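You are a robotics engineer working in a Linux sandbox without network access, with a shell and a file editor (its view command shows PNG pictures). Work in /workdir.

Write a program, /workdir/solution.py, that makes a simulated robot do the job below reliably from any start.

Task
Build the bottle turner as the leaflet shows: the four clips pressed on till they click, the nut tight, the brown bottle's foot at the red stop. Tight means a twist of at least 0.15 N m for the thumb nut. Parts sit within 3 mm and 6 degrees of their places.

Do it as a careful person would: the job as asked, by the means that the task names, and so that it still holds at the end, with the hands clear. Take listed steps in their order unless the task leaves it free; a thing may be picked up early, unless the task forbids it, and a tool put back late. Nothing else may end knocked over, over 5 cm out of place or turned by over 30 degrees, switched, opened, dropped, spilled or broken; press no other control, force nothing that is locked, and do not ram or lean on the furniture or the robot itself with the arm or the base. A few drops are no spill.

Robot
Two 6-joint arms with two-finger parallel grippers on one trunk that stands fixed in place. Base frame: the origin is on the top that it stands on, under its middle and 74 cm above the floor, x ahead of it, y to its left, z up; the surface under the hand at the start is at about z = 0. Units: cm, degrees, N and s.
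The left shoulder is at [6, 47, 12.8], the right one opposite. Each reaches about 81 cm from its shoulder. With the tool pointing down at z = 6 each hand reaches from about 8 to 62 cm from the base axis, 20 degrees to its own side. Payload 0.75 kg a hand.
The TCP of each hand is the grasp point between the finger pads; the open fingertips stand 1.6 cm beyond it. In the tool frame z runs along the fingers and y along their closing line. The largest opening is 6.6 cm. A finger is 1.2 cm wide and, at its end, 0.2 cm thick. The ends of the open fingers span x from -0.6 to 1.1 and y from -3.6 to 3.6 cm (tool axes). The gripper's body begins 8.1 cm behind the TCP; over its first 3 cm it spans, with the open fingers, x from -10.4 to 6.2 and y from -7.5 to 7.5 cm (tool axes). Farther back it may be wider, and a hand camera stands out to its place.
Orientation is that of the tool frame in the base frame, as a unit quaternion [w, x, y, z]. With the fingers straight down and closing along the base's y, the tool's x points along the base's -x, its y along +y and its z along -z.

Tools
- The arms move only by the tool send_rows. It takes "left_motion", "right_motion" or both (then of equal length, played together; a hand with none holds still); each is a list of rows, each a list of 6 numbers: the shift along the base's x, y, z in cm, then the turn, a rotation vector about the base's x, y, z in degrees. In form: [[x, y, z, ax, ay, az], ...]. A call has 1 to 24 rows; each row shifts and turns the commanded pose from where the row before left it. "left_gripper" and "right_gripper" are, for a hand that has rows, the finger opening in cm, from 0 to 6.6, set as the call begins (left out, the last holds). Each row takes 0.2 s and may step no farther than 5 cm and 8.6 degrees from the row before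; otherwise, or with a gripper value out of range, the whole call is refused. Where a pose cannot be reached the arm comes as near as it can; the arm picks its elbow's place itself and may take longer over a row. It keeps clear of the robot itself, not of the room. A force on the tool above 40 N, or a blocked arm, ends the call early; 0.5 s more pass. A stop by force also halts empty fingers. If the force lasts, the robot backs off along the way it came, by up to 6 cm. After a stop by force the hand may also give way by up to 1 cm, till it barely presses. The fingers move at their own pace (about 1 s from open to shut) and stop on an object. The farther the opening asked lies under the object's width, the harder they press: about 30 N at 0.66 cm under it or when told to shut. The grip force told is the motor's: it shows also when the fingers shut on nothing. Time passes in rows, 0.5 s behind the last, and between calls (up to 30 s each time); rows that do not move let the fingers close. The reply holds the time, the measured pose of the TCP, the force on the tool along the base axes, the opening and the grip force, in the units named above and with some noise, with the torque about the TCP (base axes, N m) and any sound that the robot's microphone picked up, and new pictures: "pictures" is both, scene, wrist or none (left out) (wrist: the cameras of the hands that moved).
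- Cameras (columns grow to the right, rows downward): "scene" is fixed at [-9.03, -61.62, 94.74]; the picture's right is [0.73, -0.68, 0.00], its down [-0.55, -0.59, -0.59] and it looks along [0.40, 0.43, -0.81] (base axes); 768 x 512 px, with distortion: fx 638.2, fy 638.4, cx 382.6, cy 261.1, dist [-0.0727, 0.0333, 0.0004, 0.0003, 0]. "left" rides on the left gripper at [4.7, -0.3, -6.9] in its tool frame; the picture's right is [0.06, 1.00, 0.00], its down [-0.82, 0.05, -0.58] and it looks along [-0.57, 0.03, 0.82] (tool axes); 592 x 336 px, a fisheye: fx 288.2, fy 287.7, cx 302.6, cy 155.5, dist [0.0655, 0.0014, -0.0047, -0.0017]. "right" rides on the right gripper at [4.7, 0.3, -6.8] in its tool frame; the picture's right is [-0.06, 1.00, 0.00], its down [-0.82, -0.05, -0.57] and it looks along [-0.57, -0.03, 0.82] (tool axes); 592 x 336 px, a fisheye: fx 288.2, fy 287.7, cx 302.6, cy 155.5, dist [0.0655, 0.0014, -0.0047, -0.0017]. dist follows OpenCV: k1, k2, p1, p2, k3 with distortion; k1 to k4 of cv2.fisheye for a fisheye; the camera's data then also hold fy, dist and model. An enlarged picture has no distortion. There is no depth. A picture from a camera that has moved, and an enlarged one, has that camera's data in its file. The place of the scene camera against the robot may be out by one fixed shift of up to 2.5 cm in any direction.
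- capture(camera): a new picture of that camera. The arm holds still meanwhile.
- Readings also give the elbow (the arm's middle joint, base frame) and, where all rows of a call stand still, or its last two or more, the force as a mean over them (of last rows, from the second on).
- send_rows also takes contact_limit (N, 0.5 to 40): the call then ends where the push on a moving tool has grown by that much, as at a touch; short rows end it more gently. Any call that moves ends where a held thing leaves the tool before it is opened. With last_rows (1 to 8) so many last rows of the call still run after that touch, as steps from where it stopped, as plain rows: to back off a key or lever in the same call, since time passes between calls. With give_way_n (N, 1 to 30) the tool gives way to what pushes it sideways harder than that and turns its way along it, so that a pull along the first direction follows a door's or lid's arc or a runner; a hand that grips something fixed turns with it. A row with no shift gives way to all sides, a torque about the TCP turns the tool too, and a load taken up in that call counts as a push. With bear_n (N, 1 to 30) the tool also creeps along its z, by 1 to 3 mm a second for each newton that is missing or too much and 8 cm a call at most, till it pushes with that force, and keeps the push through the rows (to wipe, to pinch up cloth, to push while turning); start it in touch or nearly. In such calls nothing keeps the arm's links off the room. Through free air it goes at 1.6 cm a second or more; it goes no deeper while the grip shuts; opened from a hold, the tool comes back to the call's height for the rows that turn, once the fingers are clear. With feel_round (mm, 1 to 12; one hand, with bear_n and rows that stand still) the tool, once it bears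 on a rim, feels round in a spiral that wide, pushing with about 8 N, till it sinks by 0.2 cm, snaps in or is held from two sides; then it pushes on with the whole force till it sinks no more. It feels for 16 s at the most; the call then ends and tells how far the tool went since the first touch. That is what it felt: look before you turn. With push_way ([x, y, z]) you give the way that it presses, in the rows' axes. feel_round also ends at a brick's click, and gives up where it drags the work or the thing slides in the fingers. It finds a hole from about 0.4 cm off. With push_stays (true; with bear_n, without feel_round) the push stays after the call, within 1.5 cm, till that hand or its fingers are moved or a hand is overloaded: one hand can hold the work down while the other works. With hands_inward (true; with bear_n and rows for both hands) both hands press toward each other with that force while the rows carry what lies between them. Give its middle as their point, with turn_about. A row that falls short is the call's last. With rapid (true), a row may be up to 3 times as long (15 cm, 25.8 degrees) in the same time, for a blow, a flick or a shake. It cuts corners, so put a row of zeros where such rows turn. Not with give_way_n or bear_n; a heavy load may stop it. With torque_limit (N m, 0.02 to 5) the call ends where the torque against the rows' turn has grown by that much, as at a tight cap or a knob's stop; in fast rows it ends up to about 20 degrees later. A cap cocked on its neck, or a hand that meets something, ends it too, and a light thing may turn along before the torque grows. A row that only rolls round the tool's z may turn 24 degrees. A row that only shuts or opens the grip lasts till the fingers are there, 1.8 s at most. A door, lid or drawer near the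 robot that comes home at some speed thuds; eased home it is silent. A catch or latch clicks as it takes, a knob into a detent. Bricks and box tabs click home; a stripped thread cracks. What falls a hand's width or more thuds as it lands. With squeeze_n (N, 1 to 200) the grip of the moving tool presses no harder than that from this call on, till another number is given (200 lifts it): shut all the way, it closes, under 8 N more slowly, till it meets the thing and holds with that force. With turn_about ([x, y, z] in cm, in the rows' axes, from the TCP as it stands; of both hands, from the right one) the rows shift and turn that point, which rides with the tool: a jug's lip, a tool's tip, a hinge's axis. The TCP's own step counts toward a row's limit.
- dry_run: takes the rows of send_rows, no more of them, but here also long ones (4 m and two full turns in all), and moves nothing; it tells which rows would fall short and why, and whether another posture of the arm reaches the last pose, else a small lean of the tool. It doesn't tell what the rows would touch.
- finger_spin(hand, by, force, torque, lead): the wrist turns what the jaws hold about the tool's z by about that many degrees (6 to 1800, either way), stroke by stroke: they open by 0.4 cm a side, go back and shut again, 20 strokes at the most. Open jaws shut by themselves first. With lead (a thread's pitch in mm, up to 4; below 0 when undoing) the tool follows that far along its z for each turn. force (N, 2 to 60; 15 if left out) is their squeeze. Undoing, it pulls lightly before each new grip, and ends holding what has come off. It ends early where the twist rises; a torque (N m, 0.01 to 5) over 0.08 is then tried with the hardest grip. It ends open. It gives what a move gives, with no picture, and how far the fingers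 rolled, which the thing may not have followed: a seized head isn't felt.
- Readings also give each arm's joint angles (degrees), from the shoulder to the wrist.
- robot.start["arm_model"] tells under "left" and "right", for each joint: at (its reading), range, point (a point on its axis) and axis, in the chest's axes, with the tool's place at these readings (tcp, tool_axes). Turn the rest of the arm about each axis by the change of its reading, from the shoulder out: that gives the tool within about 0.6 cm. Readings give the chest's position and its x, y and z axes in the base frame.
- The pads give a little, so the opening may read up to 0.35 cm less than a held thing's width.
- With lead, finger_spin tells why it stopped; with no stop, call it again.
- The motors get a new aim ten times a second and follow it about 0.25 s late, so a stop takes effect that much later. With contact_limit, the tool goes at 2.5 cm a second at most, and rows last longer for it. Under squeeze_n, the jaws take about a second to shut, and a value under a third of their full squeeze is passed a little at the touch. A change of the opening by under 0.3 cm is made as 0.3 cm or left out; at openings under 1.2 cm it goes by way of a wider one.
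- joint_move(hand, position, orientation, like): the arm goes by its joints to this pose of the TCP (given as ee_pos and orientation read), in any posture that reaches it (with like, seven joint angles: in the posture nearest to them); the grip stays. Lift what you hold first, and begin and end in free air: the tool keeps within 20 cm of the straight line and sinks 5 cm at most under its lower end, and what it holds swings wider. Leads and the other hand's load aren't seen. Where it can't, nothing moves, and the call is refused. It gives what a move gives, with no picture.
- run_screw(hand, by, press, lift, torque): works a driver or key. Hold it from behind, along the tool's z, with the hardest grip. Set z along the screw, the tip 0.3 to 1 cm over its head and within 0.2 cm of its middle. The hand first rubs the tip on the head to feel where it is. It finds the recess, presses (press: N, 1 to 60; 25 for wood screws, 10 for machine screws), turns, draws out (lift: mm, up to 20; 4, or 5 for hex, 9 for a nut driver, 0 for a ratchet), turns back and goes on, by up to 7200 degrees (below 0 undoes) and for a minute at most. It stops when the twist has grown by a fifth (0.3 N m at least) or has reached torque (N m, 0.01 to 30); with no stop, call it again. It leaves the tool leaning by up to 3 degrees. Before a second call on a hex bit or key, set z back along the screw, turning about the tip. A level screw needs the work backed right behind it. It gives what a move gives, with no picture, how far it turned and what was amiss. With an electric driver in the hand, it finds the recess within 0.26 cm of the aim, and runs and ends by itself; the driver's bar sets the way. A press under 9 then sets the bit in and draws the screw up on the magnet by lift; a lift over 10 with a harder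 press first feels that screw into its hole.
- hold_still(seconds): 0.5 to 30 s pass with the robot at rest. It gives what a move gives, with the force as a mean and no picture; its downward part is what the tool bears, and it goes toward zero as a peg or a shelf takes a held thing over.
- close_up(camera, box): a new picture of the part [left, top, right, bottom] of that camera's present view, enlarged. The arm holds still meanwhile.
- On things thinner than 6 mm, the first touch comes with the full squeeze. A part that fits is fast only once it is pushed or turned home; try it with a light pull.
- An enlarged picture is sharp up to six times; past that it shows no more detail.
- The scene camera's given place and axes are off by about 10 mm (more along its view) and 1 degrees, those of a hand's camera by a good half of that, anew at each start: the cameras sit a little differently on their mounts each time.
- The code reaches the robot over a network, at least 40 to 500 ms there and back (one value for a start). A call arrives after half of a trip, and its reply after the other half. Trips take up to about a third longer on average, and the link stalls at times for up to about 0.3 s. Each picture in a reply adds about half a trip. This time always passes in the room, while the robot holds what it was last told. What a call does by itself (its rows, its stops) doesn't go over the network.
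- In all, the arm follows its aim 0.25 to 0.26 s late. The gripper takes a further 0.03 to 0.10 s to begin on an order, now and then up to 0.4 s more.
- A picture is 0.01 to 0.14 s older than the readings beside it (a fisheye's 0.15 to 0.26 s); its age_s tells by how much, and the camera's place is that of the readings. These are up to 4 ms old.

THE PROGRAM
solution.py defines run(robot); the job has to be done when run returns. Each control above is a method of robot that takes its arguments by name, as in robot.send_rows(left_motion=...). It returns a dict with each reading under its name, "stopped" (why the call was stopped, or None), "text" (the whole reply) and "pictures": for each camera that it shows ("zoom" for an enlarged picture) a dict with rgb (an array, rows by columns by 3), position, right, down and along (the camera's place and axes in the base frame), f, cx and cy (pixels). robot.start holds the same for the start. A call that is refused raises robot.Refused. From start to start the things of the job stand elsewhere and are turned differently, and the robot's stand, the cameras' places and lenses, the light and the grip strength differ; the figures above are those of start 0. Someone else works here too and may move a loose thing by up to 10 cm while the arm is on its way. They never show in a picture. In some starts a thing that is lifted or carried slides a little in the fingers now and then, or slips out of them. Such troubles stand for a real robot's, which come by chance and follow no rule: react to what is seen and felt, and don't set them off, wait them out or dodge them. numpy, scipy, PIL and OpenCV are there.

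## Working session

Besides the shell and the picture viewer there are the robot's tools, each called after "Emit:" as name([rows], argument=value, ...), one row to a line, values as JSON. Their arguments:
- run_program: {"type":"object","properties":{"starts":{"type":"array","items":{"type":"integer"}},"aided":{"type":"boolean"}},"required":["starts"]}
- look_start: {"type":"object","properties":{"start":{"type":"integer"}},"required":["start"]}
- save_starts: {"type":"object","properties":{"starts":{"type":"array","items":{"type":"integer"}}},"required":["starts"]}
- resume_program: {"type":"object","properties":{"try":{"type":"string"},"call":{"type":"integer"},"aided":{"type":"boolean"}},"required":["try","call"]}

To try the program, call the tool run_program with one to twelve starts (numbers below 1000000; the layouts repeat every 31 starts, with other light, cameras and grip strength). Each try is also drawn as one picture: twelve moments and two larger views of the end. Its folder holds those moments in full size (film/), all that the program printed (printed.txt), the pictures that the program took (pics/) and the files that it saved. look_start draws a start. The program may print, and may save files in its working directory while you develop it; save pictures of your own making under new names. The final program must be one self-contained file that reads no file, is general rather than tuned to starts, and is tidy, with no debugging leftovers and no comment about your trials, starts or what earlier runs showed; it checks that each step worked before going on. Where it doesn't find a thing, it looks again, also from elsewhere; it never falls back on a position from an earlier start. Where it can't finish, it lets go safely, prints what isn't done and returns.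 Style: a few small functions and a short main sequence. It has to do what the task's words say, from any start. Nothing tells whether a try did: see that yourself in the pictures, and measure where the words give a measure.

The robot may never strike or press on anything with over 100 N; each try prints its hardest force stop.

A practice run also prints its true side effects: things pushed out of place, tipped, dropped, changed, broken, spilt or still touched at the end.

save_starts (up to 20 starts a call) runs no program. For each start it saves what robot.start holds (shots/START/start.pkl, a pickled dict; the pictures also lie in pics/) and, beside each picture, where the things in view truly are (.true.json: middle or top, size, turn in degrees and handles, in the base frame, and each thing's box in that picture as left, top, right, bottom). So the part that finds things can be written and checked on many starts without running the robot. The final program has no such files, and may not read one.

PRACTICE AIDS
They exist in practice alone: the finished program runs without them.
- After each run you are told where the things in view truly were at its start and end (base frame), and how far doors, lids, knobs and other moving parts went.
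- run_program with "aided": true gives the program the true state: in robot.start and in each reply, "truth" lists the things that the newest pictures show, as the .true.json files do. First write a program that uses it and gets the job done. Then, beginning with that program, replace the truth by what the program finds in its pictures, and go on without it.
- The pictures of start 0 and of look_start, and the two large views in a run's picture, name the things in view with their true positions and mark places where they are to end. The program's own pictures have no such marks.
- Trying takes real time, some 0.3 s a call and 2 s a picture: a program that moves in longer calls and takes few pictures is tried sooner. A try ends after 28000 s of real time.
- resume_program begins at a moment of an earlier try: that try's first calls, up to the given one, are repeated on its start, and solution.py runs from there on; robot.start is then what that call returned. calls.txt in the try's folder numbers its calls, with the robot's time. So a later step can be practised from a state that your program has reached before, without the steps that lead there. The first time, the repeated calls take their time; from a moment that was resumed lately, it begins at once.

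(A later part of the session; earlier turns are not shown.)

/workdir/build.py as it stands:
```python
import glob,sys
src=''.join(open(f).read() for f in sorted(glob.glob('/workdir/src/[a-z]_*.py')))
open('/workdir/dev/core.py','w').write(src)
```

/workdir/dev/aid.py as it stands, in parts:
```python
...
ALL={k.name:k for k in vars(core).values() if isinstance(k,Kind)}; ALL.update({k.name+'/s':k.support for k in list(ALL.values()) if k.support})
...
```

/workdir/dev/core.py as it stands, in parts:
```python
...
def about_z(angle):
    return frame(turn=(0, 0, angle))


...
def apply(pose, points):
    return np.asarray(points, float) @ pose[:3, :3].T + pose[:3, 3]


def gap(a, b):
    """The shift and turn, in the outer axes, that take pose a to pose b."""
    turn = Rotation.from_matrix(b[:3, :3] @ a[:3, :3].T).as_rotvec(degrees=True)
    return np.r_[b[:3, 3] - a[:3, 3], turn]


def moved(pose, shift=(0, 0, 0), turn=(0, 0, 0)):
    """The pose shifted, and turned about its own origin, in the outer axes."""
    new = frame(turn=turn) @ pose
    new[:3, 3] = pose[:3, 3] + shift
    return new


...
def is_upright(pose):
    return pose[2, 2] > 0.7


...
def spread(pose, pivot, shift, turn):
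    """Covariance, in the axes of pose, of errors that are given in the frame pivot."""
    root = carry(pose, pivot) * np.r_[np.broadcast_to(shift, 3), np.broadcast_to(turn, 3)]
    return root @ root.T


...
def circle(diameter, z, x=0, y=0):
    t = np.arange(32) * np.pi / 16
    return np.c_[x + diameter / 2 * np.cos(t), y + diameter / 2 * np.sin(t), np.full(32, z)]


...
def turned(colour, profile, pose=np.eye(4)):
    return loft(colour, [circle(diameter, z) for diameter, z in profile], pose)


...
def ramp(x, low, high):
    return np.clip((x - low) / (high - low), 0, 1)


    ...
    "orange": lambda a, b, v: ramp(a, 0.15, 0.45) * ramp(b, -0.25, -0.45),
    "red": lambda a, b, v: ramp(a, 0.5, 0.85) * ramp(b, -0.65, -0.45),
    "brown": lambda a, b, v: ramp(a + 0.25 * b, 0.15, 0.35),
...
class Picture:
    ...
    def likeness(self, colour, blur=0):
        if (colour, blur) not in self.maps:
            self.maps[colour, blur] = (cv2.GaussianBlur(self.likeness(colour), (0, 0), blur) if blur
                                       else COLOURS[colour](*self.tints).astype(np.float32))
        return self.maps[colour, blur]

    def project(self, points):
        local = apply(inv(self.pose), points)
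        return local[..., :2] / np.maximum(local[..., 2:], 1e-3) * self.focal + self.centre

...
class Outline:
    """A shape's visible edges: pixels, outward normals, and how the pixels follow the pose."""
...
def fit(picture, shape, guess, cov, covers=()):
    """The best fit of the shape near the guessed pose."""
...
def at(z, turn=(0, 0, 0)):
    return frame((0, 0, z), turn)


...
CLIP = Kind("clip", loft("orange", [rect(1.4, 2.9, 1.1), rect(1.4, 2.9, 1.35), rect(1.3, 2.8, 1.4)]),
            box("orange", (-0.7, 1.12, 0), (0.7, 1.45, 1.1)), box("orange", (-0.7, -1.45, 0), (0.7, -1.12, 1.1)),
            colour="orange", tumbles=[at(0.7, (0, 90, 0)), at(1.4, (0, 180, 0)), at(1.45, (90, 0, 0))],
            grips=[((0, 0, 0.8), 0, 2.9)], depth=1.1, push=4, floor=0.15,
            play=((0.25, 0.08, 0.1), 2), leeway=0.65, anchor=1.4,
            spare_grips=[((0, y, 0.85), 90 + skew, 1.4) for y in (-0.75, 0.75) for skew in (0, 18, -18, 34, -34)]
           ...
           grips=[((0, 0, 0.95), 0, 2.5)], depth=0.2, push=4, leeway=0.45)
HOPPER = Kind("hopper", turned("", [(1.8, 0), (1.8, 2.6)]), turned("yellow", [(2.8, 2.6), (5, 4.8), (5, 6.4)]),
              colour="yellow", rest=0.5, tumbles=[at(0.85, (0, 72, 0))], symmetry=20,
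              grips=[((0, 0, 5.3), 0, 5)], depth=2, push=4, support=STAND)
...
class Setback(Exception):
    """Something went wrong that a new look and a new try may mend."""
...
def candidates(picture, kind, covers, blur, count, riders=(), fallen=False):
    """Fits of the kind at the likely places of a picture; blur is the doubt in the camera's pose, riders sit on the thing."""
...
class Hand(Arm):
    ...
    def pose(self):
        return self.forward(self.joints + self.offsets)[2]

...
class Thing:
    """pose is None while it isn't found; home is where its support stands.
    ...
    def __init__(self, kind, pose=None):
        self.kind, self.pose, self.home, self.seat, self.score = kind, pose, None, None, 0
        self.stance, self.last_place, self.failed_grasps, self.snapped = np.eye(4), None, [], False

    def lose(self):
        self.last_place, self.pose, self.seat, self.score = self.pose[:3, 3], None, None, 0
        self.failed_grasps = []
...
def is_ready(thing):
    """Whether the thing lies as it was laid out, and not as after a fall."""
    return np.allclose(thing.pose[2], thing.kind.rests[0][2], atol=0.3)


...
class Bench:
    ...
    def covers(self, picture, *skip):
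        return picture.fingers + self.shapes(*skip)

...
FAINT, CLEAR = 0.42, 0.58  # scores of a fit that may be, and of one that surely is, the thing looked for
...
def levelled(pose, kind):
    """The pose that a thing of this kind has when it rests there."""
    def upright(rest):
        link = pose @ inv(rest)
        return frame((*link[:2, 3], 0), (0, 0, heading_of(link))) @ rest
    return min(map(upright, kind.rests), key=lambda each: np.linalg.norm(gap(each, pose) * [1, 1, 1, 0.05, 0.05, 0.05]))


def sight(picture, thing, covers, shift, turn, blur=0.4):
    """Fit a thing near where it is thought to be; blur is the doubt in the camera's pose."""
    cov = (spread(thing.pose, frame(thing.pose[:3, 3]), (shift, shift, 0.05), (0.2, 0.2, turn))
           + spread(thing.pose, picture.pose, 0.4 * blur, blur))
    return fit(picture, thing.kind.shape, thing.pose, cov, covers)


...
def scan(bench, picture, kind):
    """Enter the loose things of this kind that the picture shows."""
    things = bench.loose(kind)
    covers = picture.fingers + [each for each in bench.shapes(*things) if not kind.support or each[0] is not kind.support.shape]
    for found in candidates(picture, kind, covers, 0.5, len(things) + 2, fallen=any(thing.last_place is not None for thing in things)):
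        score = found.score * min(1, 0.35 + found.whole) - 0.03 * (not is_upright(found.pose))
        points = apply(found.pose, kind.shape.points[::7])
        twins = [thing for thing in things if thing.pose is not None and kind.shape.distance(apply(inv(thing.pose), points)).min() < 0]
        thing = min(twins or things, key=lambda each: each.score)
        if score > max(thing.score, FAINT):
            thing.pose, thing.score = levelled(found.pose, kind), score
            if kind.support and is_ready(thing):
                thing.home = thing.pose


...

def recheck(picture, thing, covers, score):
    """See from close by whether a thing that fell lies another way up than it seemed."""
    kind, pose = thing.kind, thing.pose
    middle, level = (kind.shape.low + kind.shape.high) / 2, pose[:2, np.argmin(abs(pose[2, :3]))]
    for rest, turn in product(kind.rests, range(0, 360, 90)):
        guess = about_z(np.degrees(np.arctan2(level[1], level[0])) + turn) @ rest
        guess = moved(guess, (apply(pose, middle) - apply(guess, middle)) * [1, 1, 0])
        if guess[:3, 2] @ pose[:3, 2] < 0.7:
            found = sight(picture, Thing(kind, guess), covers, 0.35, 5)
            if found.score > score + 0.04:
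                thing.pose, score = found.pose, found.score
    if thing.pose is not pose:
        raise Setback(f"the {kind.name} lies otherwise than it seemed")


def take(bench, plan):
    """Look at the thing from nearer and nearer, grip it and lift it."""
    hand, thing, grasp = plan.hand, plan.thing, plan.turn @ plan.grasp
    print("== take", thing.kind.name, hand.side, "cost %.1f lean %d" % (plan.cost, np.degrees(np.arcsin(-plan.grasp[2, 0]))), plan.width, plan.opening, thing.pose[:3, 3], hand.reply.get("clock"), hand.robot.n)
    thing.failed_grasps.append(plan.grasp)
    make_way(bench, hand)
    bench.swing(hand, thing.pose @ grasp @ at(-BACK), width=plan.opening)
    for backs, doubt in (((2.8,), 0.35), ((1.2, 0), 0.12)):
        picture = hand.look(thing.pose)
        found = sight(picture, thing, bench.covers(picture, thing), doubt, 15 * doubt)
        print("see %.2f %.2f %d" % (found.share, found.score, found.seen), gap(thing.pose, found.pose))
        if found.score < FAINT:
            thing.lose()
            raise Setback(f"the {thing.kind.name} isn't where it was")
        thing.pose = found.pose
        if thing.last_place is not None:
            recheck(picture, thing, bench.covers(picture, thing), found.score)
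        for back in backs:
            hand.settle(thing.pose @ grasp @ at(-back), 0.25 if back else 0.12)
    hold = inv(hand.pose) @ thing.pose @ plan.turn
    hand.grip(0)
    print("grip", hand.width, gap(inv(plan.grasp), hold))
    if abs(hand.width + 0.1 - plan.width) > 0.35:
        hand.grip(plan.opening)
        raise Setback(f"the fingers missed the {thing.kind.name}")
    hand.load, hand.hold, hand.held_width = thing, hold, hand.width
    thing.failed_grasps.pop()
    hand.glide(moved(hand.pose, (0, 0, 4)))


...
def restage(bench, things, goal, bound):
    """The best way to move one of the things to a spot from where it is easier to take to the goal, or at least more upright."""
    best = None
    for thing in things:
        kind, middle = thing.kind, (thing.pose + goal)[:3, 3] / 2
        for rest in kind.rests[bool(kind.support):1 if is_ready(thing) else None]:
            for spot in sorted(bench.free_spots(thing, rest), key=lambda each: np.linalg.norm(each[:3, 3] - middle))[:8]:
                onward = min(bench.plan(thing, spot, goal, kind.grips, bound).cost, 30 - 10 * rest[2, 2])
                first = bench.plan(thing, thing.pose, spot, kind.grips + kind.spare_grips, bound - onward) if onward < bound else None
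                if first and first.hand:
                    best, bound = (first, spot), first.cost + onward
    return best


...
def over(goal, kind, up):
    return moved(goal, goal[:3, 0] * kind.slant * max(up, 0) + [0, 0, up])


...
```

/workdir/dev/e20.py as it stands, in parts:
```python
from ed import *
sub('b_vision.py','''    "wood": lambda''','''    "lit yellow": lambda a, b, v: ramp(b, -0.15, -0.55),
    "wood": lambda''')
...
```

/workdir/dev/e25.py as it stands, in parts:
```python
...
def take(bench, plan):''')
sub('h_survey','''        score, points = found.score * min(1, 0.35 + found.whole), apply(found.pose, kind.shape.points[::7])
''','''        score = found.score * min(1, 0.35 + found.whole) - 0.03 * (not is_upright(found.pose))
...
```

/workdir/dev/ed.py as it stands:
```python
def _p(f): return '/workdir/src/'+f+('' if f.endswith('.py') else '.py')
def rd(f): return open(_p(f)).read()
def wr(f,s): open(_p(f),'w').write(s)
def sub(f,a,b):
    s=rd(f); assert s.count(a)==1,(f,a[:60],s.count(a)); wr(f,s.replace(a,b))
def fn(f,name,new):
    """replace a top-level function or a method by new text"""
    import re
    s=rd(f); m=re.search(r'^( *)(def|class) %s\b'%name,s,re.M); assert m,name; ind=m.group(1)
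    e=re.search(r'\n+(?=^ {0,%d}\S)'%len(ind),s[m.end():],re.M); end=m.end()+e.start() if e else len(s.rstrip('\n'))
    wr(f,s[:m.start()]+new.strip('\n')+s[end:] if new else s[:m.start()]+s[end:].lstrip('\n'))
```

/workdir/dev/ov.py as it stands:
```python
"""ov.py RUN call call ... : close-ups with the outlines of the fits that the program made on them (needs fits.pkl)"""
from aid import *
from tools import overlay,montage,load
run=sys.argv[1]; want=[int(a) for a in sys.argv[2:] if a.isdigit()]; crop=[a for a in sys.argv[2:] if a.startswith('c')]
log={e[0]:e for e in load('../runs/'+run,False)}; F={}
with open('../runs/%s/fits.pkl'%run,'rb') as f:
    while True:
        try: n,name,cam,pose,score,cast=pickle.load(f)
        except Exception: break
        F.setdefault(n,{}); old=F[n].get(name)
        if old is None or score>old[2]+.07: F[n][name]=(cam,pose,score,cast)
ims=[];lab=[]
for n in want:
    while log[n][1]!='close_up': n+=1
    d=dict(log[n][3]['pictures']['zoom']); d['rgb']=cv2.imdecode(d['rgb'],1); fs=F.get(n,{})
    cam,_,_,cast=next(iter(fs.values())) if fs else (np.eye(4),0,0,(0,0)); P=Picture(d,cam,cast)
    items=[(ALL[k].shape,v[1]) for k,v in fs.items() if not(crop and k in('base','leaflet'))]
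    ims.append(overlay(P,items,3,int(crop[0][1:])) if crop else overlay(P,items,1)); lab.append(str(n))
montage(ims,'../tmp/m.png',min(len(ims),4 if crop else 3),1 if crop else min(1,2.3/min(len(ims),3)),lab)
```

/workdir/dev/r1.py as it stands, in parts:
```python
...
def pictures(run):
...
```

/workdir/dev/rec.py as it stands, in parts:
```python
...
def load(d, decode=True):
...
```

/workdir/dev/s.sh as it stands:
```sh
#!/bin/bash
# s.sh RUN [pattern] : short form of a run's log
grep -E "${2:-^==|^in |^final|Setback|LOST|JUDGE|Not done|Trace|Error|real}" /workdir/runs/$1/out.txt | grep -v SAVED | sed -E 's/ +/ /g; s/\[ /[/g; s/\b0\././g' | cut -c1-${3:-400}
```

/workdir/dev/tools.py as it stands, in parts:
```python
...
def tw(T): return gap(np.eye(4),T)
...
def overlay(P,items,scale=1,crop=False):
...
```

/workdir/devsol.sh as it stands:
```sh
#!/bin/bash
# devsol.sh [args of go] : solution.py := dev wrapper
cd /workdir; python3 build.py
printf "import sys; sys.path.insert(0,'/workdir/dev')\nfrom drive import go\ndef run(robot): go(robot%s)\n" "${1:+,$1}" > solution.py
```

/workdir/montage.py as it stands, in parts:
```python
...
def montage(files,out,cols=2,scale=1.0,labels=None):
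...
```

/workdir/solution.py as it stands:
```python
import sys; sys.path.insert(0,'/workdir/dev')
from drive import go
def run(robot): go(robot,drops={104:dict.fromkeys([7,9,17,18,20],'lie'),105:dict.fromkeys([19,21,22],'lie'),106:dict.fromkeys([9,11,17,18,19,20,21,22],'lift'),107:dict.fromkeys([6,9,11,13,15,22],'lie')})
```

```bash
cd /workdir/dev; cat > e27.py <<'EOF'
from ed import *
sub('h_survey','''            if kind.support and is_ready(thing):
                thing.home = thing.pose
''','''    for thing in things:
        if kind.support and thing.pose is not None and is_ready(thing):
            thing.home = thing.pose
''')
EOF
python3 e27.py; cd ..
./devsol.sh "drops={108:dict.fromkeys([7,17,18,20],'lie'),109:dict.fromkeys([21,22],'lie'),110:dict.fromkeys([9,11,13,18],'lie'),111:dict.fromkeys([3,6,22],'lie')}"
```

```text
(no output)
```

Emit:
run_program(starts=[108,109,110,111], aided=true)

```text
start 108: the program ran to its end; ended at 1916 s after 970 calls; force stops 0; side effects: none; picture: runs/045_start108/film.png
truly, at the start (base frame, cm): turner base middle [36.4, -6.7, 2.3], turned -82.0 degrees; bearing block middle [28.4, 40.0, 2.5], turned -93.0 degrees; bearing block middle [18.3, 17.8, 2.5], turned -101.0 degrees; bearing block middle [28.5, 28.1, 2.5], turned -97.0 degrees; bearing block middle [19.9, 6.8, 2.5], turned -64.0 degrees; roller middle [37.0, 27.5, 2.3], turned -95.0 degrees; roller middle [43.4, 26.9, 2.3], turned -95.0 degrees; small brown bottle middle [45.3, -41.4, 3.7], turned -91.0 degrees; stop peg middle [35.5, -28.6, 4.7], turned 82.0 degrees; hopper post middle [34.5, -35.2, 7.2], turned -98.0 degrees; hopper arm middle [25.0, -46.5, 0.6], turned 156.0 degrees; sand hopper middle [33.4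, -42.9, 3.7], turned 82.0 degrees; catch pan middle [17.9, -31.8, 1.5], turned -81.0 degrees; bearing clip middle [14.4, 35.4, 0.7], turned -124.0 degrees; bearing clip middle [27.8, 35.1, 0.7], turned -67.0 degrees; bearing clip middle [19.3, 22.6, 0.7], turned -77.0 degrees
truly, at the end (base frame, cm): turner base middle [36.4, -6.7, 2.3], turned -82.0 degrees; bearing block middle [30.0, 5.9, 3.7], turned -82.0 degrees; bearing block middle [32.3, -10.7, 3.7], turned -82.0 degrees; bearing block middle [35.2, 6.7, 3.7], turned -82.0 degrees; bearing block middle [37.5, -10.0, 3.7], turned -82.0 degrees; roller middle [36.4, -1.6, 5.4], turned -82.0 degrees; roller middle [31.1, -2.4, 5.4], turned -82.0 degrees; small brown bottle middle [34.4, -6.8, 8.7], turned -82.0 degrees; stop peg middle [32.9, 4.0, 5.4], turned 156.0 degrees; hopper post middle [42.8, -13.7, 7.9], turned 98.0 degrees; hopper arm middle [38.9, -14.2, 13.3], turned -83.0 degrees; sand hopper middle [35.3, -14.6, 14.5], turned 122.0 degrees; catch pan middle [35.8, -16.8, 2.7], turned -82.0 degrees; bearing clip middle [37.6, -10.0, 6.0], turned -83.0 degrees; bearing clip middle [30.0, 5.9, 6.0], turned -82.0 degrees; bearing clip middle [35.2, 6.7, 6.0], turned -82.0 degrees

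start 109: the program ran to its end; ended at 1658 s after 842 calls; force stops 0; side effects: none; picture: runs/045_start109/film.png
truly, at the start (base frame, cm): turner base middle [34.2, 1.4, 2.3], turned -88.0 degrees; bearing block middle [35.9, 47.9, 2.5], turned -121.0 degrees; bearing block middle [18.9, 31.1, 2.5], turned -72.0 degrees; bearing block middle [39.9, 20.2, 2.5], turned -84.0 degrees; bearing block middle [23.6, 22.5, 2.5], turned -122.0 degrees; roller middle [44.2, 39.6, 2.3], turned -86.0 degrees; roller middle [50.6, 40.1, 2.3], turned -86.0 degrees; small brown bottle middle [47.0, -30.8, 3.7], turned -99.0 degrees; stop peg middle [34.3, -25.1, 4.7], turned 82.0 degrees; hopper post middle [33.4, -31.8, 7.2], turned -98.0 degrees; hopper arm middle [23.0, -35.5, 0.6], turned 165.0 degrees; sand hopper middle [32.3, -39.5, 3.7], turned 82.0 degrees; catch pan middle [20.1, -18.9, 1.5], turned -106.0 degrees; bearing clip middle [36.1, 35.1, 0.7], turned -86.0 degrees; bearing clip middle [32.9, 28.3, 0.7], turned -69.0 degrees; bearing clip middle [26.2, 34.0, 0.7], turned -119.0 degrees
truly, at the end (base frame, cm): turner base middle [34.2, 1.4, 2.3], turned -88.0 degrees; bearing block middle [29.2, 14.6, 3.7], turned -88.0 degrees; bearing block middle [29.6, -2.2, 3.7], turned -88.0 degrees; bearing block middle [35.0, -2.0, 3.8], turned -88.0 degrees; bearing block middle [34.4, 14.8, 3.7], turned -88.0 degrees; roller middle [34.8, 6.4, 5.4], turned -88.0 degrees; roller middle [29.4, 6.2, 5.4], turned -88.0 degrees; small brown bottle middle [32.2, 1.3, 8.7], turned -88.0 degrees; stop peg middle [31.9, 12.3, 5.4], turned 152.0 degrees; hopper post middle [39.8, -6.3, 7.9], turned -88.0 degrees; hopper arm middle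 [35.9, -6.3, 13.3], turned -90.0 degrees; sand hopper middle [32.2, -6.4, 14.5], turned 126.0 degrees; catch pan middle [32.5, -8.7, 2.7], turned -88.0 degrees; bearing clip middle [35.1, -2.0, 6.1], turned -88.0 degrees; bearing clip middle [29.2, 14.6, 6.0], turned -88.0 degrees; bearing clip middle [29.6, -2.2, 6.0], turned -90.0 degrees

start 110: the program ran to its end; ended at 1151 s after 502 calls; force stops 0; side effects: none; picture: runs/045_start110/film.png
truly, at the start (base frame, cm): turner base middle [33.5, 7.7, 2.3], turned -91.0 degrees; bearing block middle [32.1, 50.0, 2.5], turned -121.0 degrees; bearing block middle [32.8, 42.5, 2.5], turned -119.0 degrees; bearing block middle [30.3, 33.4, 2.5], turned -75.0 degrees; bearing block middle [28.4, 28.5, 2.5], turned -60.0 degrees; roller middle [42.2, 39.3, 2.3], turned -83.0 degrees; roller middle [48.5, 40.1, 2.3], turned -83.0 degrees; small brown bottle middle [48.2, -34.1, 3.7], turned -70.0 degrees; stop peg middle [35.6, -23.3, 4.7], turned 79.0 degrees; hopper post middle [34.3, -29.8, 7.2], turned -101.0 degrees; hopper arm middle [18.3, -32.1, 0.6], turned -175.0 degrees; sand hopper middle [32.9, -37.5, 3.7], turned 79.0 degrees; catch pan middle [13.9, -9.8, 1.5], turned -113.0 degrees; bearing clip middle [31.1, 36.9, 0.7], turned -97.0 degrees; bearing clip middle [19.0, 39.1, 0.7], turned -120.0 degrees; bearing clip middle [18.5, 27.1, 0.7], turned -89.0 degrees
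truly, at the end (base frame, cm): turner base middle [33.5, 7.7, 2.3], turned -91.0 degrees; bearing block middle [29.0, 21.1, 3.7], turned -91.0 degrees; bearing block middle [34.2, 21.1, 3.7], turned -90.0 degrees; bearing block middle [28.9, 4.3, 3.7], turned -90.0 degrees; bearing block middle [34.1, 4.3, 3.7], turned -91.0 degrees; roller middle [34.2, 12.7, 5.4], turned -90.0 degrees; roller middle [29.0, 12.6, 5.4], turned -90.0 degrees; small brown bottle middle [48.2, -34.1, 3.7], turned -70.0 degrees; stop peg middle [31.6, 18.8, 5.4], turned 153.0 degrees; hopper post middle [34.3, -29.8, 7.2], turned -101.0 degrees; hopper arm middle [18.3, -32.1, 0.6], turned -175.0 degrees; sand hopper middle [32.8, -37.5, 3.7], turned 79.0 degrees; catch pan middle [13.9, -9.8, 1.5], turned -113.0 degrees; bearing clip middle [29.8, 32.9, 0.7], turned -157.0 degrees; bearing clip middle [34.2, 21.1, 6.0], turned 89.0 degrees; bearing clip middle [15.6, 26.8, 0.7], turned 69.0 degrees

start 111: the program ran to its end; ended at 1746 s after 997 calls; force stops 0; side effects: none; picture: runs/045_start111/film.png
truly, at the start (base frame, cm): turner base middle [29.5, 6.2, 2.3], turned -70.0 degrees; bearing block middle [29.7, 49.6, 2.5], turned -115.0 degrees; bearing block middle [28.3, 41.7, 2.5], turned -77.0 degrees; bearing block middle [29.1, 32.7, 2.5], turned -77.0 degrees; bearing block middle [30.7, 26.3, 2.5], turned -81.0 degrees; roller middle [42.8, 35.9, 2.3], turned -58.0 degrees; roller middle [48.2, 39.3, 2.3], turned -58.0 degrees; small brown bottle middle [44.5, -33.0, 3.7], turned -90.0 degrees; stop peg middle [36.2, -22.5, 4.7], turned 83.0 degrees; hopper post middle [35.4, -29.2, 7.2], turned -97.0 degrees; hopper arm middle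 [27.4, -39.4, 0.6], turned -171.0 degrees; sand hopper middle [34.4, -36.9, 3.7], turned 83.0 degrees; catch pan middle [18.5, -19.6, 1.5], turned -84.0 degrees; bearing clip middle [19.0, 34.9, 0.7], turned -94.0 degrees; bearing clip middle [10.9, 26.4, 0.7], turned -95.0 degrees; bearing clip middle [30.5, 35.8, 0.7], turned -89.0 degrees
truly, at the end (base frame, cm): turner base middle [29.5, 6.2, 2.3], turned -70.0 degrees; bearing block middle [26.2, 1.4, 3.8], turned 110.0 degrees; bearing block middle [25.5, 19.0, 3.7], turned -70.0 degrees; bearing block middle [20.5, 17.2, 3.7], turned 109.0 degrees; bearing block middle [31.3, 3.2, 3.7], turned -70.0 degrees; roller middle [28.5, 10.9, 5.4], turned -70.0 degrees; roller middle [23.3, 9.1, 5.4], turned -71.0 degrees; small brown bottle middle [27.5, 5.8, 8.6], turned -70.0 degrees; stop peg middle [23.8, 16.0, 5.4], turned 87.0 degrees; hopper post middle [37.2, 0.7, 7.9], turned -70.0 degrees; hopper arm middle [33.5, -0.6, 13.4], turned -71.0 degrees; sand hopper middle [25.0, -28.3, 1.7], turned 34.0 degrees; catch pan middle [31.0, -3.8, 2.7], turned -70.0 degrees; bearing clip middle [31.3, 3.2, 6.0], turned 110.0 degrees; bearing clip middle [26.1, 1.3, 6.1], turned -70.0 degrees; bearing clip middle [25.5, 19.0, 6.0], turned -69.0 degrees
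```

```bash
cd /workdir; for s in 108 109 110 111; do echo "--- $s"; dev/s.sh 045_start$s "^== (DROP|FELL|set)|Setback|LOST|JUDGE|Not done|Trace|Error|real" 330 | grep -v "slipped out" | sed -E 's/(bloc|roll|bott|peg|pan) [^;!]*; //g'| uniq -c | sed -E 's/^ +1 //' | cut -c1-200 ; done
```

```text
--- 108
== DROP lie roller [15.98 .19 4.78 -12.15 1.77 -93.07] 220
== FELL roller [15.5, -.1, 1.4] -97.0 12
LOST roller [16.22 .16 12.86] None 
Setback: the clip can't be brought to its place as it is held.
== set down clip [16. -9. .]
Setback: the clip needs another grip.
Setback: the clip isn't where it was.
      2 Setback: the clip lies otherwise than it seemed.
== set down clip [16. . .]
== DROP lie catch pan [16.01 -27. 3.67 14.29 -9.94 143.98] 565
== FELL catch pan [16.3, -27.1, 1.5] -36.0 0
LOST catch pan [15.76 -27.12 12.92] None heard: snap
== DROP lie hopper post [24. -27.04 3.55 51.82 -34.07 143.16] 622
== FELL hopper post [25.9, -36.3, 1.1] 174.0 90
LOST hopper post [23.63 -27.22 12.81] None 
== set down hopper post [24. -18. 1.1]
== DROP lie hopper arm [23.9 -36.05 3.61 -18.4 1.53 -119.69] 734
== FELL hopper arm [21.5, -33.8, .6] -129.0 0
LOST hopper arm [23.76 -36.01 12.73] None 
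JUDGE(mm) 15 post 0,-1,0 y0 t1; arm -0,-2,-1 y-1 t1; hopp -1,-2,-1 t1; clip 0,1,-0 y-1 t1; clip 0,0,-0 y0 t0; clip -0,1,-0 y0 t0
real 1211 s
--- 109
== DROP lie thumb nut [24.04 -27.14 3.2 -27.9 -25.74 16. ] 621
LOST thumb nut [24.2 -27.48 12.52] None 
== DROP lie hopper [24.03 -27.15 3.13 -2.92 36.95 2.22] 798
== FELL sand hopper [25.3, -27.2, 1.7] 82.0 66
LOST hopper [23.69 -27.32 12.14] None 
JUDGE(mm) 15 post 1,-2,0 y0 t1; arm -0,-2,-1 y-2 t1; hopp -1,-3,-1 t1; clip 0,2,0 y0 t4; clip 0,1,-0 y0 t0; clip 0,-1,-0 y-2 t0
real 1042 s
--- 110
== DROP lie clip [16. 27.05 3.75 48.81 -1.37 46.16] 285
== FELL bearing clip [15.6, 26.8, .7] 69.0 0
LOST clip [15.9 27.34 12.85] None 
Setback: the clip isn't where it was.
== DROP lie clip [32.02 36. 3.81 -29.82 -55.93 71.13] 356
== FELL bearing clip [29.8, 32.9, .7] -157.0 180
LOST clip [31.92 36.33 13.15] None heard: snap
== set down clip [16. 18. .]
      8 Setback: the clip isn't where it was.
Not done: the clip isn't where it was. Still to fit: bottle, hopper, hopper post, hopper arm, thumb nut, catch pan, clip, clip
JUDGE(mm) 15 bott 416,174,-50 y21 t0 !!; post 297,-40,-7 y-10 t0 !!; arm 323,-162,-128 y6 t0 !!; hopp 374,21,-109 t0 !!; pan 78,-173,-12 y-22 t0 !!; clip -117,5,-54 y24 t180 !!; clip -0,-1,-1 
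real 874 s
--- 111
== DROP lie bearing block [40.01 18.06 3.25 -55.27 -23.04 158.59] 85
== FELL bearing block [37.4, 19.8, .7] -26.0 90
LOST bearing block [39.93 18.1 11.49] None 
== set down bearing block [16. -9. .7]
== set down bearing block [16. -9. .]
== DROP lie stop peg [39.92 17.86 2.69 -14.12 -53.12 142.11] 246
== FELL stop peg [42.4, 14.7, .9] -7.0 88
LOST stop peg [40.24 18.07 11.81] None 
== set down stop peg [16. -9. .7]
Setback: the stop peg isn't where it was.
== set down stop peg [16. -9. .7]
== set down hopper arm [24. -18. .6]
== DROP lie hopper [23.88 -26.98 3.22 20.82 43.46 -41.28] 906
== FELL sand hopper [25.0, -28.3, 1.7] 34.0 66
LOST hopper [23.89 -26.91 12.09] None 
      7 Setback: the hopper isn't where it was.
Not done: the hopper isn't where it was. Still to fit: hopper
JUDGE(mm) 15 post 0,-1,0 y0 t1; arm -0,-2,0 y-1 t1; hopp 231,-140,-129 t66 !!; clip 0,1,-0 y0 t1; clip 0,-3,0 y0 t4; clip 0,0,-0 y1 t0
real 1135 s
```

```bash
cd /workdir; F='s/ +/ /g; s/\[ /[/g; s/\b0\././g'; awk '/DROP lie clip .*356/{f=1} f' runs/045_start110/out.txt | sed -E "$F" | grep -E "^(== (take|set)|see|scan|Set)" | cut -c1-100 | sed -n 2,30p; echo; awk '/DROP lie hopper/{f=1} f' runs/045_start111/out.txt | sed -E "$F" | grep -E "^(== (take|set)|see|scan|Set)" | cut -c1-100 | sed -n 2,9p; echo; grep -n -B42 -A6 "can't be brought" runs/045_start108/out.txt | sed -E "$F" | grep -v "base\|hover"| cut -c1-140
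```

```text
scan 0 left 67.0 [72, 62, 80]
== take clip left cost 1.2 lean -12 1.4 3.0 [19.21 39.22 . ] 636.4 366
see 1.00 .76 227 [.03 .08 -.11 .04 .03 .91]
see 1.00 .72 276 [.03 .01 .02 .04 .07 .16]
== set down clip [16. 18. .]
== take clip left cost 2.1 lean 12 2.9 4.5 [16. 18. .] 689.0 384
see .78 .66 260 [.08 .16 -.11 .06 -.08 1.69]
see .78 .64 319 [.13 . -.02 .06 -.06 .11]
== take clip left cost 2.5 lean -30 1.4 3.9 [15.54 28.02 1.45] 752.6 428
see .20 .20 230 [-.04 .28 .17 .21 .03 1.12]
Setback: the clip isn't where it was.
scan 0 left 67.0 [73, 80]
== take clip left cost 2.5 lean -30 1.4 3.9 [15.51 28. 1.45] 788.4 438
see .21 .19 222 [-.05 .32 .18 .22 .02 1.84]
Setback: the clip isn't where it was.
scan 0 left 67.0 [74, 80]
== take clip left cost 2.5 lean -30 1.4 3.9 [15.51 28. 1.45] 840.6 447
see .20 .20 226 [-.02 .29 .19 .23 .02 .89]
Setback: the clip isn't where it was.
scan 0 left 67.0 [71, 80]
== take clip left cost 2.8 lean -30 1.4 3.9 [15.5 27.98 1.45] 891.2 456
see .21 .21 220 [.02 .31 .2 .23 . 1.63]
Setback: the clip isn't where it was.
scan 0 left 67.0 [72, 80]
== take clip left cost 2.7 lean -30 1.4 3.9 [15.52 27.99 1.45] 942.6 465
see .21 .21 220 [.02 .31 .2 .23 .01 2.3 ]
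Setback: the clip isn't where it was.
scan 0 left 67.0 [73, 80]
== take clip left cost 2.5 lean -30 1.4 3.9 [15.52 27.99 1.45] 995.2 474

scan 0 right 66.49000000000001 [55]
scan 1 right 66.49000000000001 [57]
scan 2 left 66.49000000000001 [57]
scan 3 right 66.49000000000001 [62]
== take hopper right cost 1.2 lean 36 5 6.6 [24.31 -33.96 .85] 1568.4 925
see .47 .38 233 [.13 -.46 -.13 -.1 .01 .29]
Setback: the hopper isn't where it was.
scan 0 right 66.49000000000001 [60]

342-host .78 .67 219 .02 [-.02 .02 .04 -.08 -.46 .09]
344-held .56 .55 335 [-.02 .01 .02 -.04 -.44 .04] 
346-host .79 .68 214 .02 [-.01 .02 .04 -.05 -.49 .27]
348- settle 0 [-.02 -. .03]
349- sink 0 [.02 .07 1.24 .1 -.24 .04] [1.0, -3.0, 3.8] 
350- sink 0 [-.05 .07 .87 .09 -.24 .02] [.6, -2.0, 4.5] 
351- sink 0 [-.07 -.06 .43 -.11 .18 .01] [-6.2, 8.3, .1] 
352- sink 0 [.04 .01 .12 .02 -.16 -. ] [.5, -.8, 3.6] 
353-held .50 .51 335 [.01 -.02 -.02 .36 -.14 .12] 
355-host .77 .75 78 .02 [-. .02 .02 -.22 .64 .07]
356-in [-.07 .01 .12 -.4 -.2 .02]
358-host .11 .44 39 .04 [-. .01 . -.16 -.02 -.02]
359-final .91 .69 225 [.02 . -.03 -.02 -.58 .14] .71 
360-== SAVED 383 12 press 722.6 560.4
361-== press left cost 1.9 lean 18 383
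363-host .77 .63 267 .03 [.07 .01 -.03 -.13 -2.55 .16]
365-host .77 .60 291 .03 [.08 .03 -.04 -.13 -1.41 .25]
366- touch [.07 -.01 .1 -.08 -.18 .16]
367- press 8 [-.12 .21 -. ] [.56 .26 -.1 ] [-1.1, 1.8, 2.1] 
368- press 16 [-.1 .04 -.06] [.63 .52 .03] [-5.7, 5.4, 9.4] 
369- press 22 [-.12 .2 -.05] [.86 .73 -.33] [.1, -2.2, 9.7] 
370- press 27 [-.1 .12 -.18] [1.11 .83 -.25] [-4.1, 4.7, 14.1] heard: snap
371-== SAVED 397 13 mount 749.0 560.4
372-== take clip left cost 3.0 lean 18 2.9 4.5 [28.32 16.89 . ] 749.0 397
373-see .79 .65 263 [-.05 -.01 -.13 .11 -.02 -.15]
374- settle 1 [.01 -.05 .1 ]
375-see .74 .60 333 [-.02 -.03 . .03 .01 -.26]
376- settle 1 [.19 -.06 .1 ]
377- settle 1 [.02 -.11 .05]
378-grip 2.76 [-.13 .02 -.01 -.11 -.32 .02]
379-== insert clip effort 1.7 406
380-held .46 .49 314 [.13 -. -.08 .16 -7.12 .03] [. -.02 .01 -.97 -.06 .18]
382-host 1.00 .79 122 .03 [-.02 .01 .05 -.12 -.27 -.24]
383:Setback: the clip can't be brought to its place as it is held.
384-== insert clip effort inf 411
385-== set down clip [16. -9. .]
386-held .51 .51 313 [-.01 -. .01 .13 -.2 .04] 
387- settle 1 [-.05 .06 -.08]
388- sink 0 [.01 -.02 .51 .2 .13 -.06] [1.1, -2.0, 3.2] 
389- sink 0 [-.05 -.01 .16 .19 .12 . ] [.4, -2.0, 3.1] 
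```

```bash
cd /workdir/dev; cat > r2.py <<'EOF'
from r1 import *
rows=[]
for run,ns in [('045_start110',[427,431,437]),('045_start108',[401,409,413]),('045_start111',[924,928])]:
    get=pictures(run)
    for n in ns:
        n,P,F=get(n); name='hopper' if '111' in run else 'clip'
        G=[f for f in F if f[0]==name]
        if not G: print(run,n,'none'); continue
        f=max(G,key=lambda f:f[3]); u=P.project(apply(f[2],(ALL[name].shape.low+ALL[name].shape.high)/2)); r=int(P.focal*(3 if name=='clip' else 8)/np.linalg.norm(P.pose[:3,3]-f[2][:3,3]))
        im=P.data['rgb'][...,::-1].copy(); L=np.dstack([(P.likeness('orange' if name=='clip' else 'yellow')*255).astype('uint8')]*3)
        for p in Outline(P,ALL[name].shape,f[2],[]).pixels: cv2.circle(L,tuple(p.round().astype(int)),0,(0,255,0))
        c=lambda x:cv2.resize(cv2.getRectSubPix(x,(2*r,2*r),tuple(u)),(150,150))
        rows.append(np.r_[c(im),c(L)]); i,j=u.round().astype(int)[::-1]; print(run,n,round(f[3],2),P.image[i,j].round(),[round(float(t[i,j]),2) for t in P.tints])
cv2.imwrite('../tmp/m.png',np.concatenate(rows,1))
EOF
python3 r2.py
```

```text
045_start110 433 0.2 [239. 136.  64.] [0.47, -0.6, 4.95]
045_start110 433 0.2 [239. 136.  64.] [0.47, -0.6, 4.95]
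045_start110 438 0.8 [215. 102.  36.] [0.64, -0.84, 4.68]
045_start108 402 0.6 [188.  98.  51.] [0.59, -0.53, 4.64]
045_start108 410 0.49 [140.  58.  12.] [0.79, -1.22, 4.17]
045_start108 415 0.51 [132.  59.  23.] [0.73, -0.72, 4.17]
045_start111 925 0.65 [251. 207.  58.] [0.14, -1.19, 5.36]
045_start111 929 0.38 [239. 205.  75.] [0.11, -0.95, 5.35]
```

View /workdir/tmp/m.png

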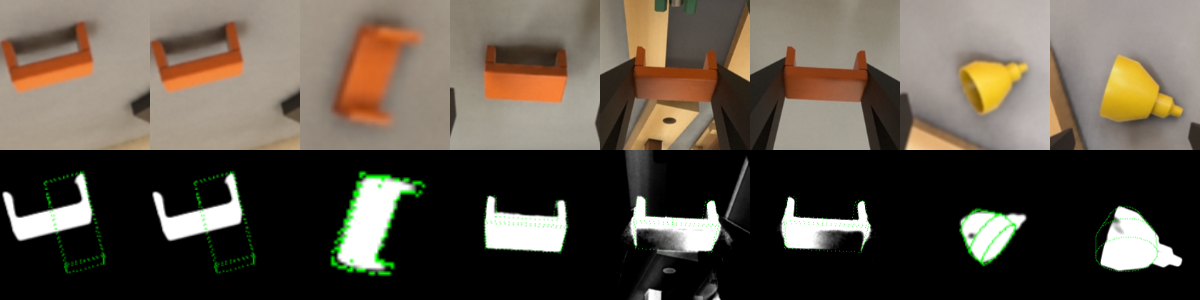

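```bash
cd /workdir; F='s/ +/ /g; s/\[ /[/g; s/\b0\././g'; sed -n 390,430p runs/045_start108/out.txt | sed -E "$F" | grep -E "^(== (take|set)|see|scan|Set|grip| sink)" | cut -c1-110; cd dev; python3 ov.py 045_start108 415 424 428 431 435 439 442 c120; python3 -c "
import cv2
a=cv2.imread('../tmp/m.png'); cv2.imwrite('../tmp/m.png',cv2.resize(a,None,fx=1.6,fy=1.6))"
```

```text
 sink 0 [-.06 -.01 .09 -.06 .05 -.11] [-2.7, 12.9, 2.0] 
Setback: the clip needs another grip.
== take clip right cost .9 lean 0 2.9 4.5 [16. -9. .] 560.4 422
see .90 .67 252 [-.05 .73 -.11 .21 .02 .19]
see .97 .67 324 [-. .01 . .18 .03 .19]
grip 2.76 [-.04 .06 .03 -.2 -.01 -.13]
 sink 0 [.03 -.03 1.25 -.04 -.08 -.3 ] [.6, 2.1, 3.7] 
 sink 0 [.03 -.02 .87 .12 -.09 -.09] [1.4, 1.3, 3.3] 
 sink 0 [.03 -.06 .59 -.06 -.24 -.04] [1.6, 1.5, 5.4] 
 sink 0 [.03 -.12 .54 -.29 -.13 .05] [2.4, 1.1, 9.6] 
 sink 4 [.01 -.07 .22 -.12 .02 .18] [-.4, -.2, 9.4] 
 sink 0 [.01 -.07 .21 -.29 .05 -.23] [-1.1, -3.5, 8.0] 
 sink 4 [.04 -.08 .2 -.15 -.13 -.23] [3.2, 5.8, 14.4] 
 sink 0 [.02 -.09 .21 -.14 -.14 -.07] [-.3, .1, 9.9] 
 sink 4 [.05 -.07 .21 -.21 -.04 .02] [2.5, 3.7, 11.9] 
```

View /workdir/tmp/m.png

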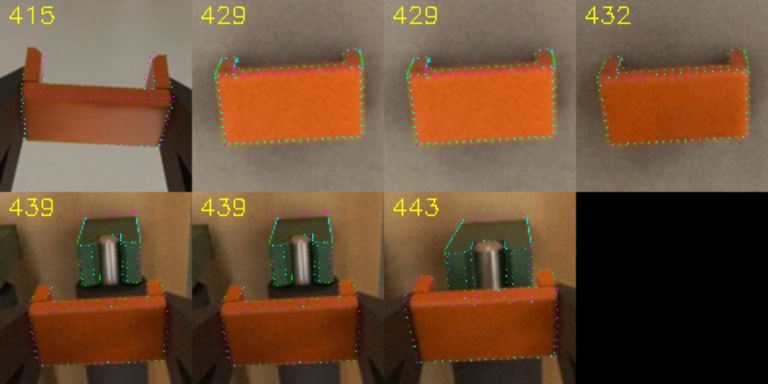

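```bash
cd /workdir; F='s/ +/ /g; s/\[ /[/g; s/\b0\././g'; grep -B4 -A22 "clip isn't where" runs/045_start108/out.txt | sed -E "$F" | grep -E "^(== (take|set)|see|scan|Set|grip)" | cut -c1-110; grep "^scan" runs/045_start108/out.txt | head -4 | tail -1; grep "take clip" runs/045_start108/out.txt | sed -E "$F" | cut -c1-100
```

```text
== take clip left cost 1.7 lean -17 1.4 3.0 [13.79 35.59 . ] 808.2 470
see .00 .00 228 [. . . . . .]
Setback: the clip isn't where it was.
scan 2 left 57.51 [87]
== take clip left cost 2.6 lean 29 2.9 4.5 [19.9 30.85 . ] 906.6 479
see .76 .65 276 [-.02 .01 -.14 -.09 .06 -.46]
Setback: the clip lies otherwise than it seemed.
== take clip left cost .9 lean 83 2.9 4.5 [19.34 30.42 .56] 928.5 484
see .59 .50 270 [.05 .09 -.13 -.03 .06 .26]
Setback: the clip lies otherwise than it seemed.
== take clip left cost .9 lean 0 1.4 3.0 [19.9 30.92 -.15] 951.9 488
see .85 .71 236 [.01 -.1 .01 -.04 -.02 -.12]
see .97 .74 288 [-.03 -. .02 -.01 -.04 .06]
grip 1.3 [.02 .07 .09 -.11 .31 -.04]
== set down clip [16. . .]
== take clip right cost 1.2 lean 0 2.9 4.5 [16. . .] 892.5 506
see .94 .72 257 [.13 .32 -.13 .15 -.02 .17]
scan 3 right 57.51 [72, 79, 73, 57, 85, 75, 83, 90, 90, 79, 83, 80, 80, 79, 76, 80, 48]
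== take clip left cost 1.8 lean 12 2.9 4.5 [27.12 35.36 . ] 607.5 316
== take clip left cost 2.1 lean 12 2.9 4.5 [18.73 22.81 . ] 682.1 358
== take clip left cost 3.0 lean 18 2.9 4.5 [28.32 16.89 . ] 749.0 397
== take clip right cost .9 lean 0 2.9 4.5 [16. -9. .] 560.4 422
== take clip left cost 1.7 lean -17 1.4 3.0 [13.79 35.59 . ] 808.2 470
== take clip left cost 2.6 lean 29 2.9 4.5 [19.9 30.85 . ] 906.6 479
== take clip left cost .9 lean 83 2.9 4.5 [19.34 30.42 .56] 928.5 484
== take clip left cost .9 lean 0 1.4 3.0 [19.9 30.92 -.15] 951.9 488
== take clip right cost 1.2 lean 0 2.9 4.5 [16. . .] 892.5 506
```

```bash
cd /workdir/dev; cat > e28.py <<'EOF'
from ed import *
sub('c_parts','''turned("", [(1.8, 0), (1.8, 2.6)]), turned("yellow", [(2.8, 2.6), (5, 4.8), (5, 6.4)]),
              colour="yellow", rest=0.5, tumbles=[at(0.85, (0, 72, 0))], symmetry=20,''','''turned("yellow", [(0.9, 0), (0.9, 1)]), turned("yellow", [(1.8, 1), (1.8, 2.6)]),
              turned("yellow", [(2.8, 2.6), (5, 4.8), (5, 6.4)]),
              colour="yellow", rest=0.5, tumbles=[at(0.4, (0, 66, 0))], symmetry=20,''')
sub('g_bench','''        self.stance, self.last_place, self.failed_grasps, self.snapped = np.eye(4), None, [], False

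    def lose(self):
''','''        self.stance, self.last_place, self.failed_grasps = np.eye(4), None, []
        self.handled = self.fallen = self.snapped = False

    def lose(self):
        """Forget where it is; if it was in the hand, or went missing before, it may also have fallen over."""
        self.fallen = self.handled or self.last_place is not None
''')
sub('h_survey','fallen=any(thing.last_place is not None for thing in things)','fallen=any(thing.fallen for thing in things)')
sub('i_work','''        if found.score < FAINT:
            thing.lose()
            raise Setback(f"the {thing.kind.name} isn't where it was")
        thing.pose = found.pose
        if thing.last_place is not None:
            recheck(picture, thing, bench.covers(picture, thing), found.score)
''','''        if thing.fallen:
            recheck(picture, thing, bench.covers(picture, thing), max(found.score, FAINT))
        if found.score < FAINT:
            thing.lose()
            raise Setback(f"the {thing.kind.name} isn't where it was")
        thing.pose = found.pose
''')
sub('i_work','''    hand.load, hand.hold, hand.held_width = thing, hold, hand.width
''','''    hand.load, hand.hold, hand.held_width, thing.handled = thing, hold, hand.width, True
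''')
fn('i_work','recheck','''def recheck(picture, thing, covers, score):
    """See from close by whether a thing that fell lies another way up than it seemed."""
    kind, pose, rivals = thing.kind, thing.pose, []
    middle, level = (kind.shape.low + kind.shape.high) / 2, pose[:2, np.argmin(abs(pose[2, :3]))]
    for rest, turn in product(kind.rests, range(0, 360, 90)):
        guess = about_z(np.degrees(np.arctan2(level[1], level[0])) + turn) @ rest
        guess = moved(guess, (apply(pose, middle) - apply(guess, middle)) * [1, 1, 0])
        if guess[:3, 2] @ pose[:3, 2] < 0.7:
            rivals.append(sight(picture, Thing(kind, guess), covers, 0.7, 15))
    best = max(rivals, key=lambda found: found.score + 0.03 * is_upright(found.pose), default=None)
    if best and best.score > score + (0.1 if is_upright(pose) else 0.04):
        thing.pose = levelled(best.pose, kind)
        raise Setback(f"the {kind.name} lies otherwise than it seemed")
''')
sub('b_vision','''    "red": lambda''','''    "lit orange": lambda a, b, v: ramp(a, 0.05, 0.4) * ramp(b, -0.05, -0.25),
    "red": lambda''')
EOF
python3 e28.py; cd ..; python3 build.py; cd dev; cat > r3.py <<'EOF'
from r1 import *
import copy
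new=copy.deepcopy(CLIP.shape); new.colour=np.where(new.colour=='orange','lit orange',new.colour)
for run in sys.argv[1:]:
    get=pictures(run); R=[]
    ns=sorted({n for n,k in ((e[0],e[1]) for e in load('../runs/'+run,False)) if k=='close_up' and 280<n<520})
    for n in ns:
        try: n,P,F=get(n)
        except KeyError: continue
        G=[f for f in F if f[0]=='clip']
        if not G or len(G)>8: continue
        p=max(G,key=lambda f:f[3])[2]; cov=spread(p,p,.12,2); a,b=fit(P,CLIP.shape,p,cov),fit(P,new,p,cov); d=gap(a.pose,b.pose)
        R.append((a.score,b.score,np.linalg.norm(d[:3]),np.linalg.norm(d[3:])))
    R=np.array(R); print(run,len(R),'old',np.percentile(R[:,0],[0,10,50]),'new',np.percentile(R[:,1],[0,10,50]),'min gain %.2f'%(R[:,1]-R[:,0]).min(),'shift',np.percentile(R[:,2],[50,90,100]),'turn',np.percentile(R[:,3],[50,90,100]))
EOF
python3 r3.py 045_start108 044_start107 045_start109 & python3 r3.py 043_start100 043_start101 045_start111; wait
python3 - <<'EOF'
from r1 import *
from tools import overlay,montage
get=pictures('045_start111'); ims=[]
for n in (912,925,929):
    n,P,F=get(n); f=max(candidates(P,HOPPER,[],.5,2,fallen=True),key=lambda f:f.score); print(n,f.score,tw(f.pose),apply(f.pose,(0,0,3.2))); ims.append(overlay(P,[(HOPPER.shape,f.pose)],3,150))
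montage(ims,'../tmp/m.png',3,2,['']*3)
EOF
```

```text
045_start108 33 old [0.   0.48 0.61] new [0.   0.46 0.54] min gain -0.10 shift [0.01 0.06 0.08] turn [0.35 1.78 7.46]
044_start107 25 old [0.06 0.51 0.58] new [0.06 0.47 0.56] min gain -0.11 shift [0.02 0.05 0.1 ] turn [0.32 1.04 2.36]
045_start109 36 old [0.47 0.52 0.56] new [0.42 0.48 0.53] min gain -0.09 shift [0.01 0.05 0.06] turn [0.25 1.08 2.83]
043_start100 42 old [0.47 0.53 0.59] new [0.45 0.47 0.58] min gain -0.10 shift [0.01 0.07 0.13] turn [0.25 1.76 3.21]
043_start101 36 old [0.45 0.48 0.58] new [0.43 0.46 0.57] min gain -0.07 shift [0.01 0.03 0.1 ] turn [0.18 0.84 3.03]
045_start111 25 old [0.5  0.53 0.57] new [0.46 0.49 0.54] min gain -0.07 shift [0.01 0.04 0.08] turn [0.23 1.12 1.16]
914 0.7069508525728991 [ 23.2  -26.31   0.27  28.72  61.59 -44.92] [ 25.07 -28.56   1.58]
925 0.7329575037444713 [ 23.15 -26.39   0.25  28.67  61.44 -45.2 ] [ 25.   -28.65   1.56]
929 0.7701430041816641 [ 23.17 -26.44   0.3   28.73  61.24 -43.65] [ 25.05 -28.67   1.61]
```

View /workdir/tmp/m.png

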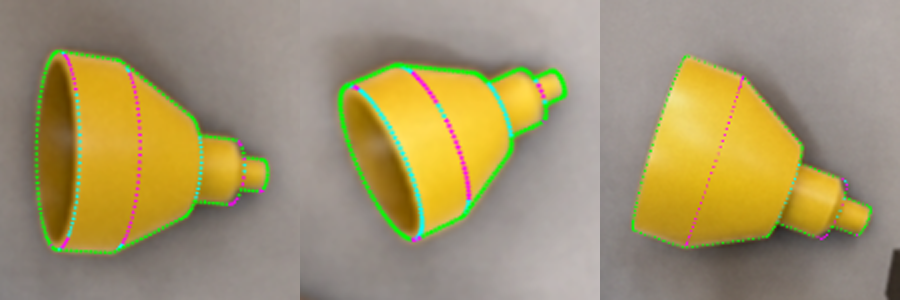

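```bash
cd /workdir/dev; python3 - <<'EOF'
from ed import *
sub('b_vision','''    "lit orange": lambda a, b, v: ramp(a, 0.05, 0.4) * ramp(b, -0.05, -0.25),
''','')
EOF
cd ..
cat > dev/b.sh <<'EOF'
#!/bin/bash
# b.sh NNN : summary of a batch
for d in /workdir/runs/$1_start*; do echo "--- ${d##*/} $(grep -c '^== take' $d/out.txt) takes, $(grep -h 'square up' $d/out.txt | cut -c12-18)"; /workdir/dev/s.sh ${d##*/} "^== (DROP|set)|Setback|LOST|JUDGE|Not done|Trace|Error" 600 | grep -v "slipped out" | sed -E 's/(bloc|roll|bott|peg|pan|post|clip) [-0-9][^;!]*(; |$)//g; s/stopped in row.*//'| uniq -c | sed -E 's/^ +1 //' | cut -c1-200; done
EOF
chmod +x dev/b.sh; ./devsol.sh "drops={112:dict.fromkeys([9,11,13,22],'lie')}"
```

```text
(no output)
```

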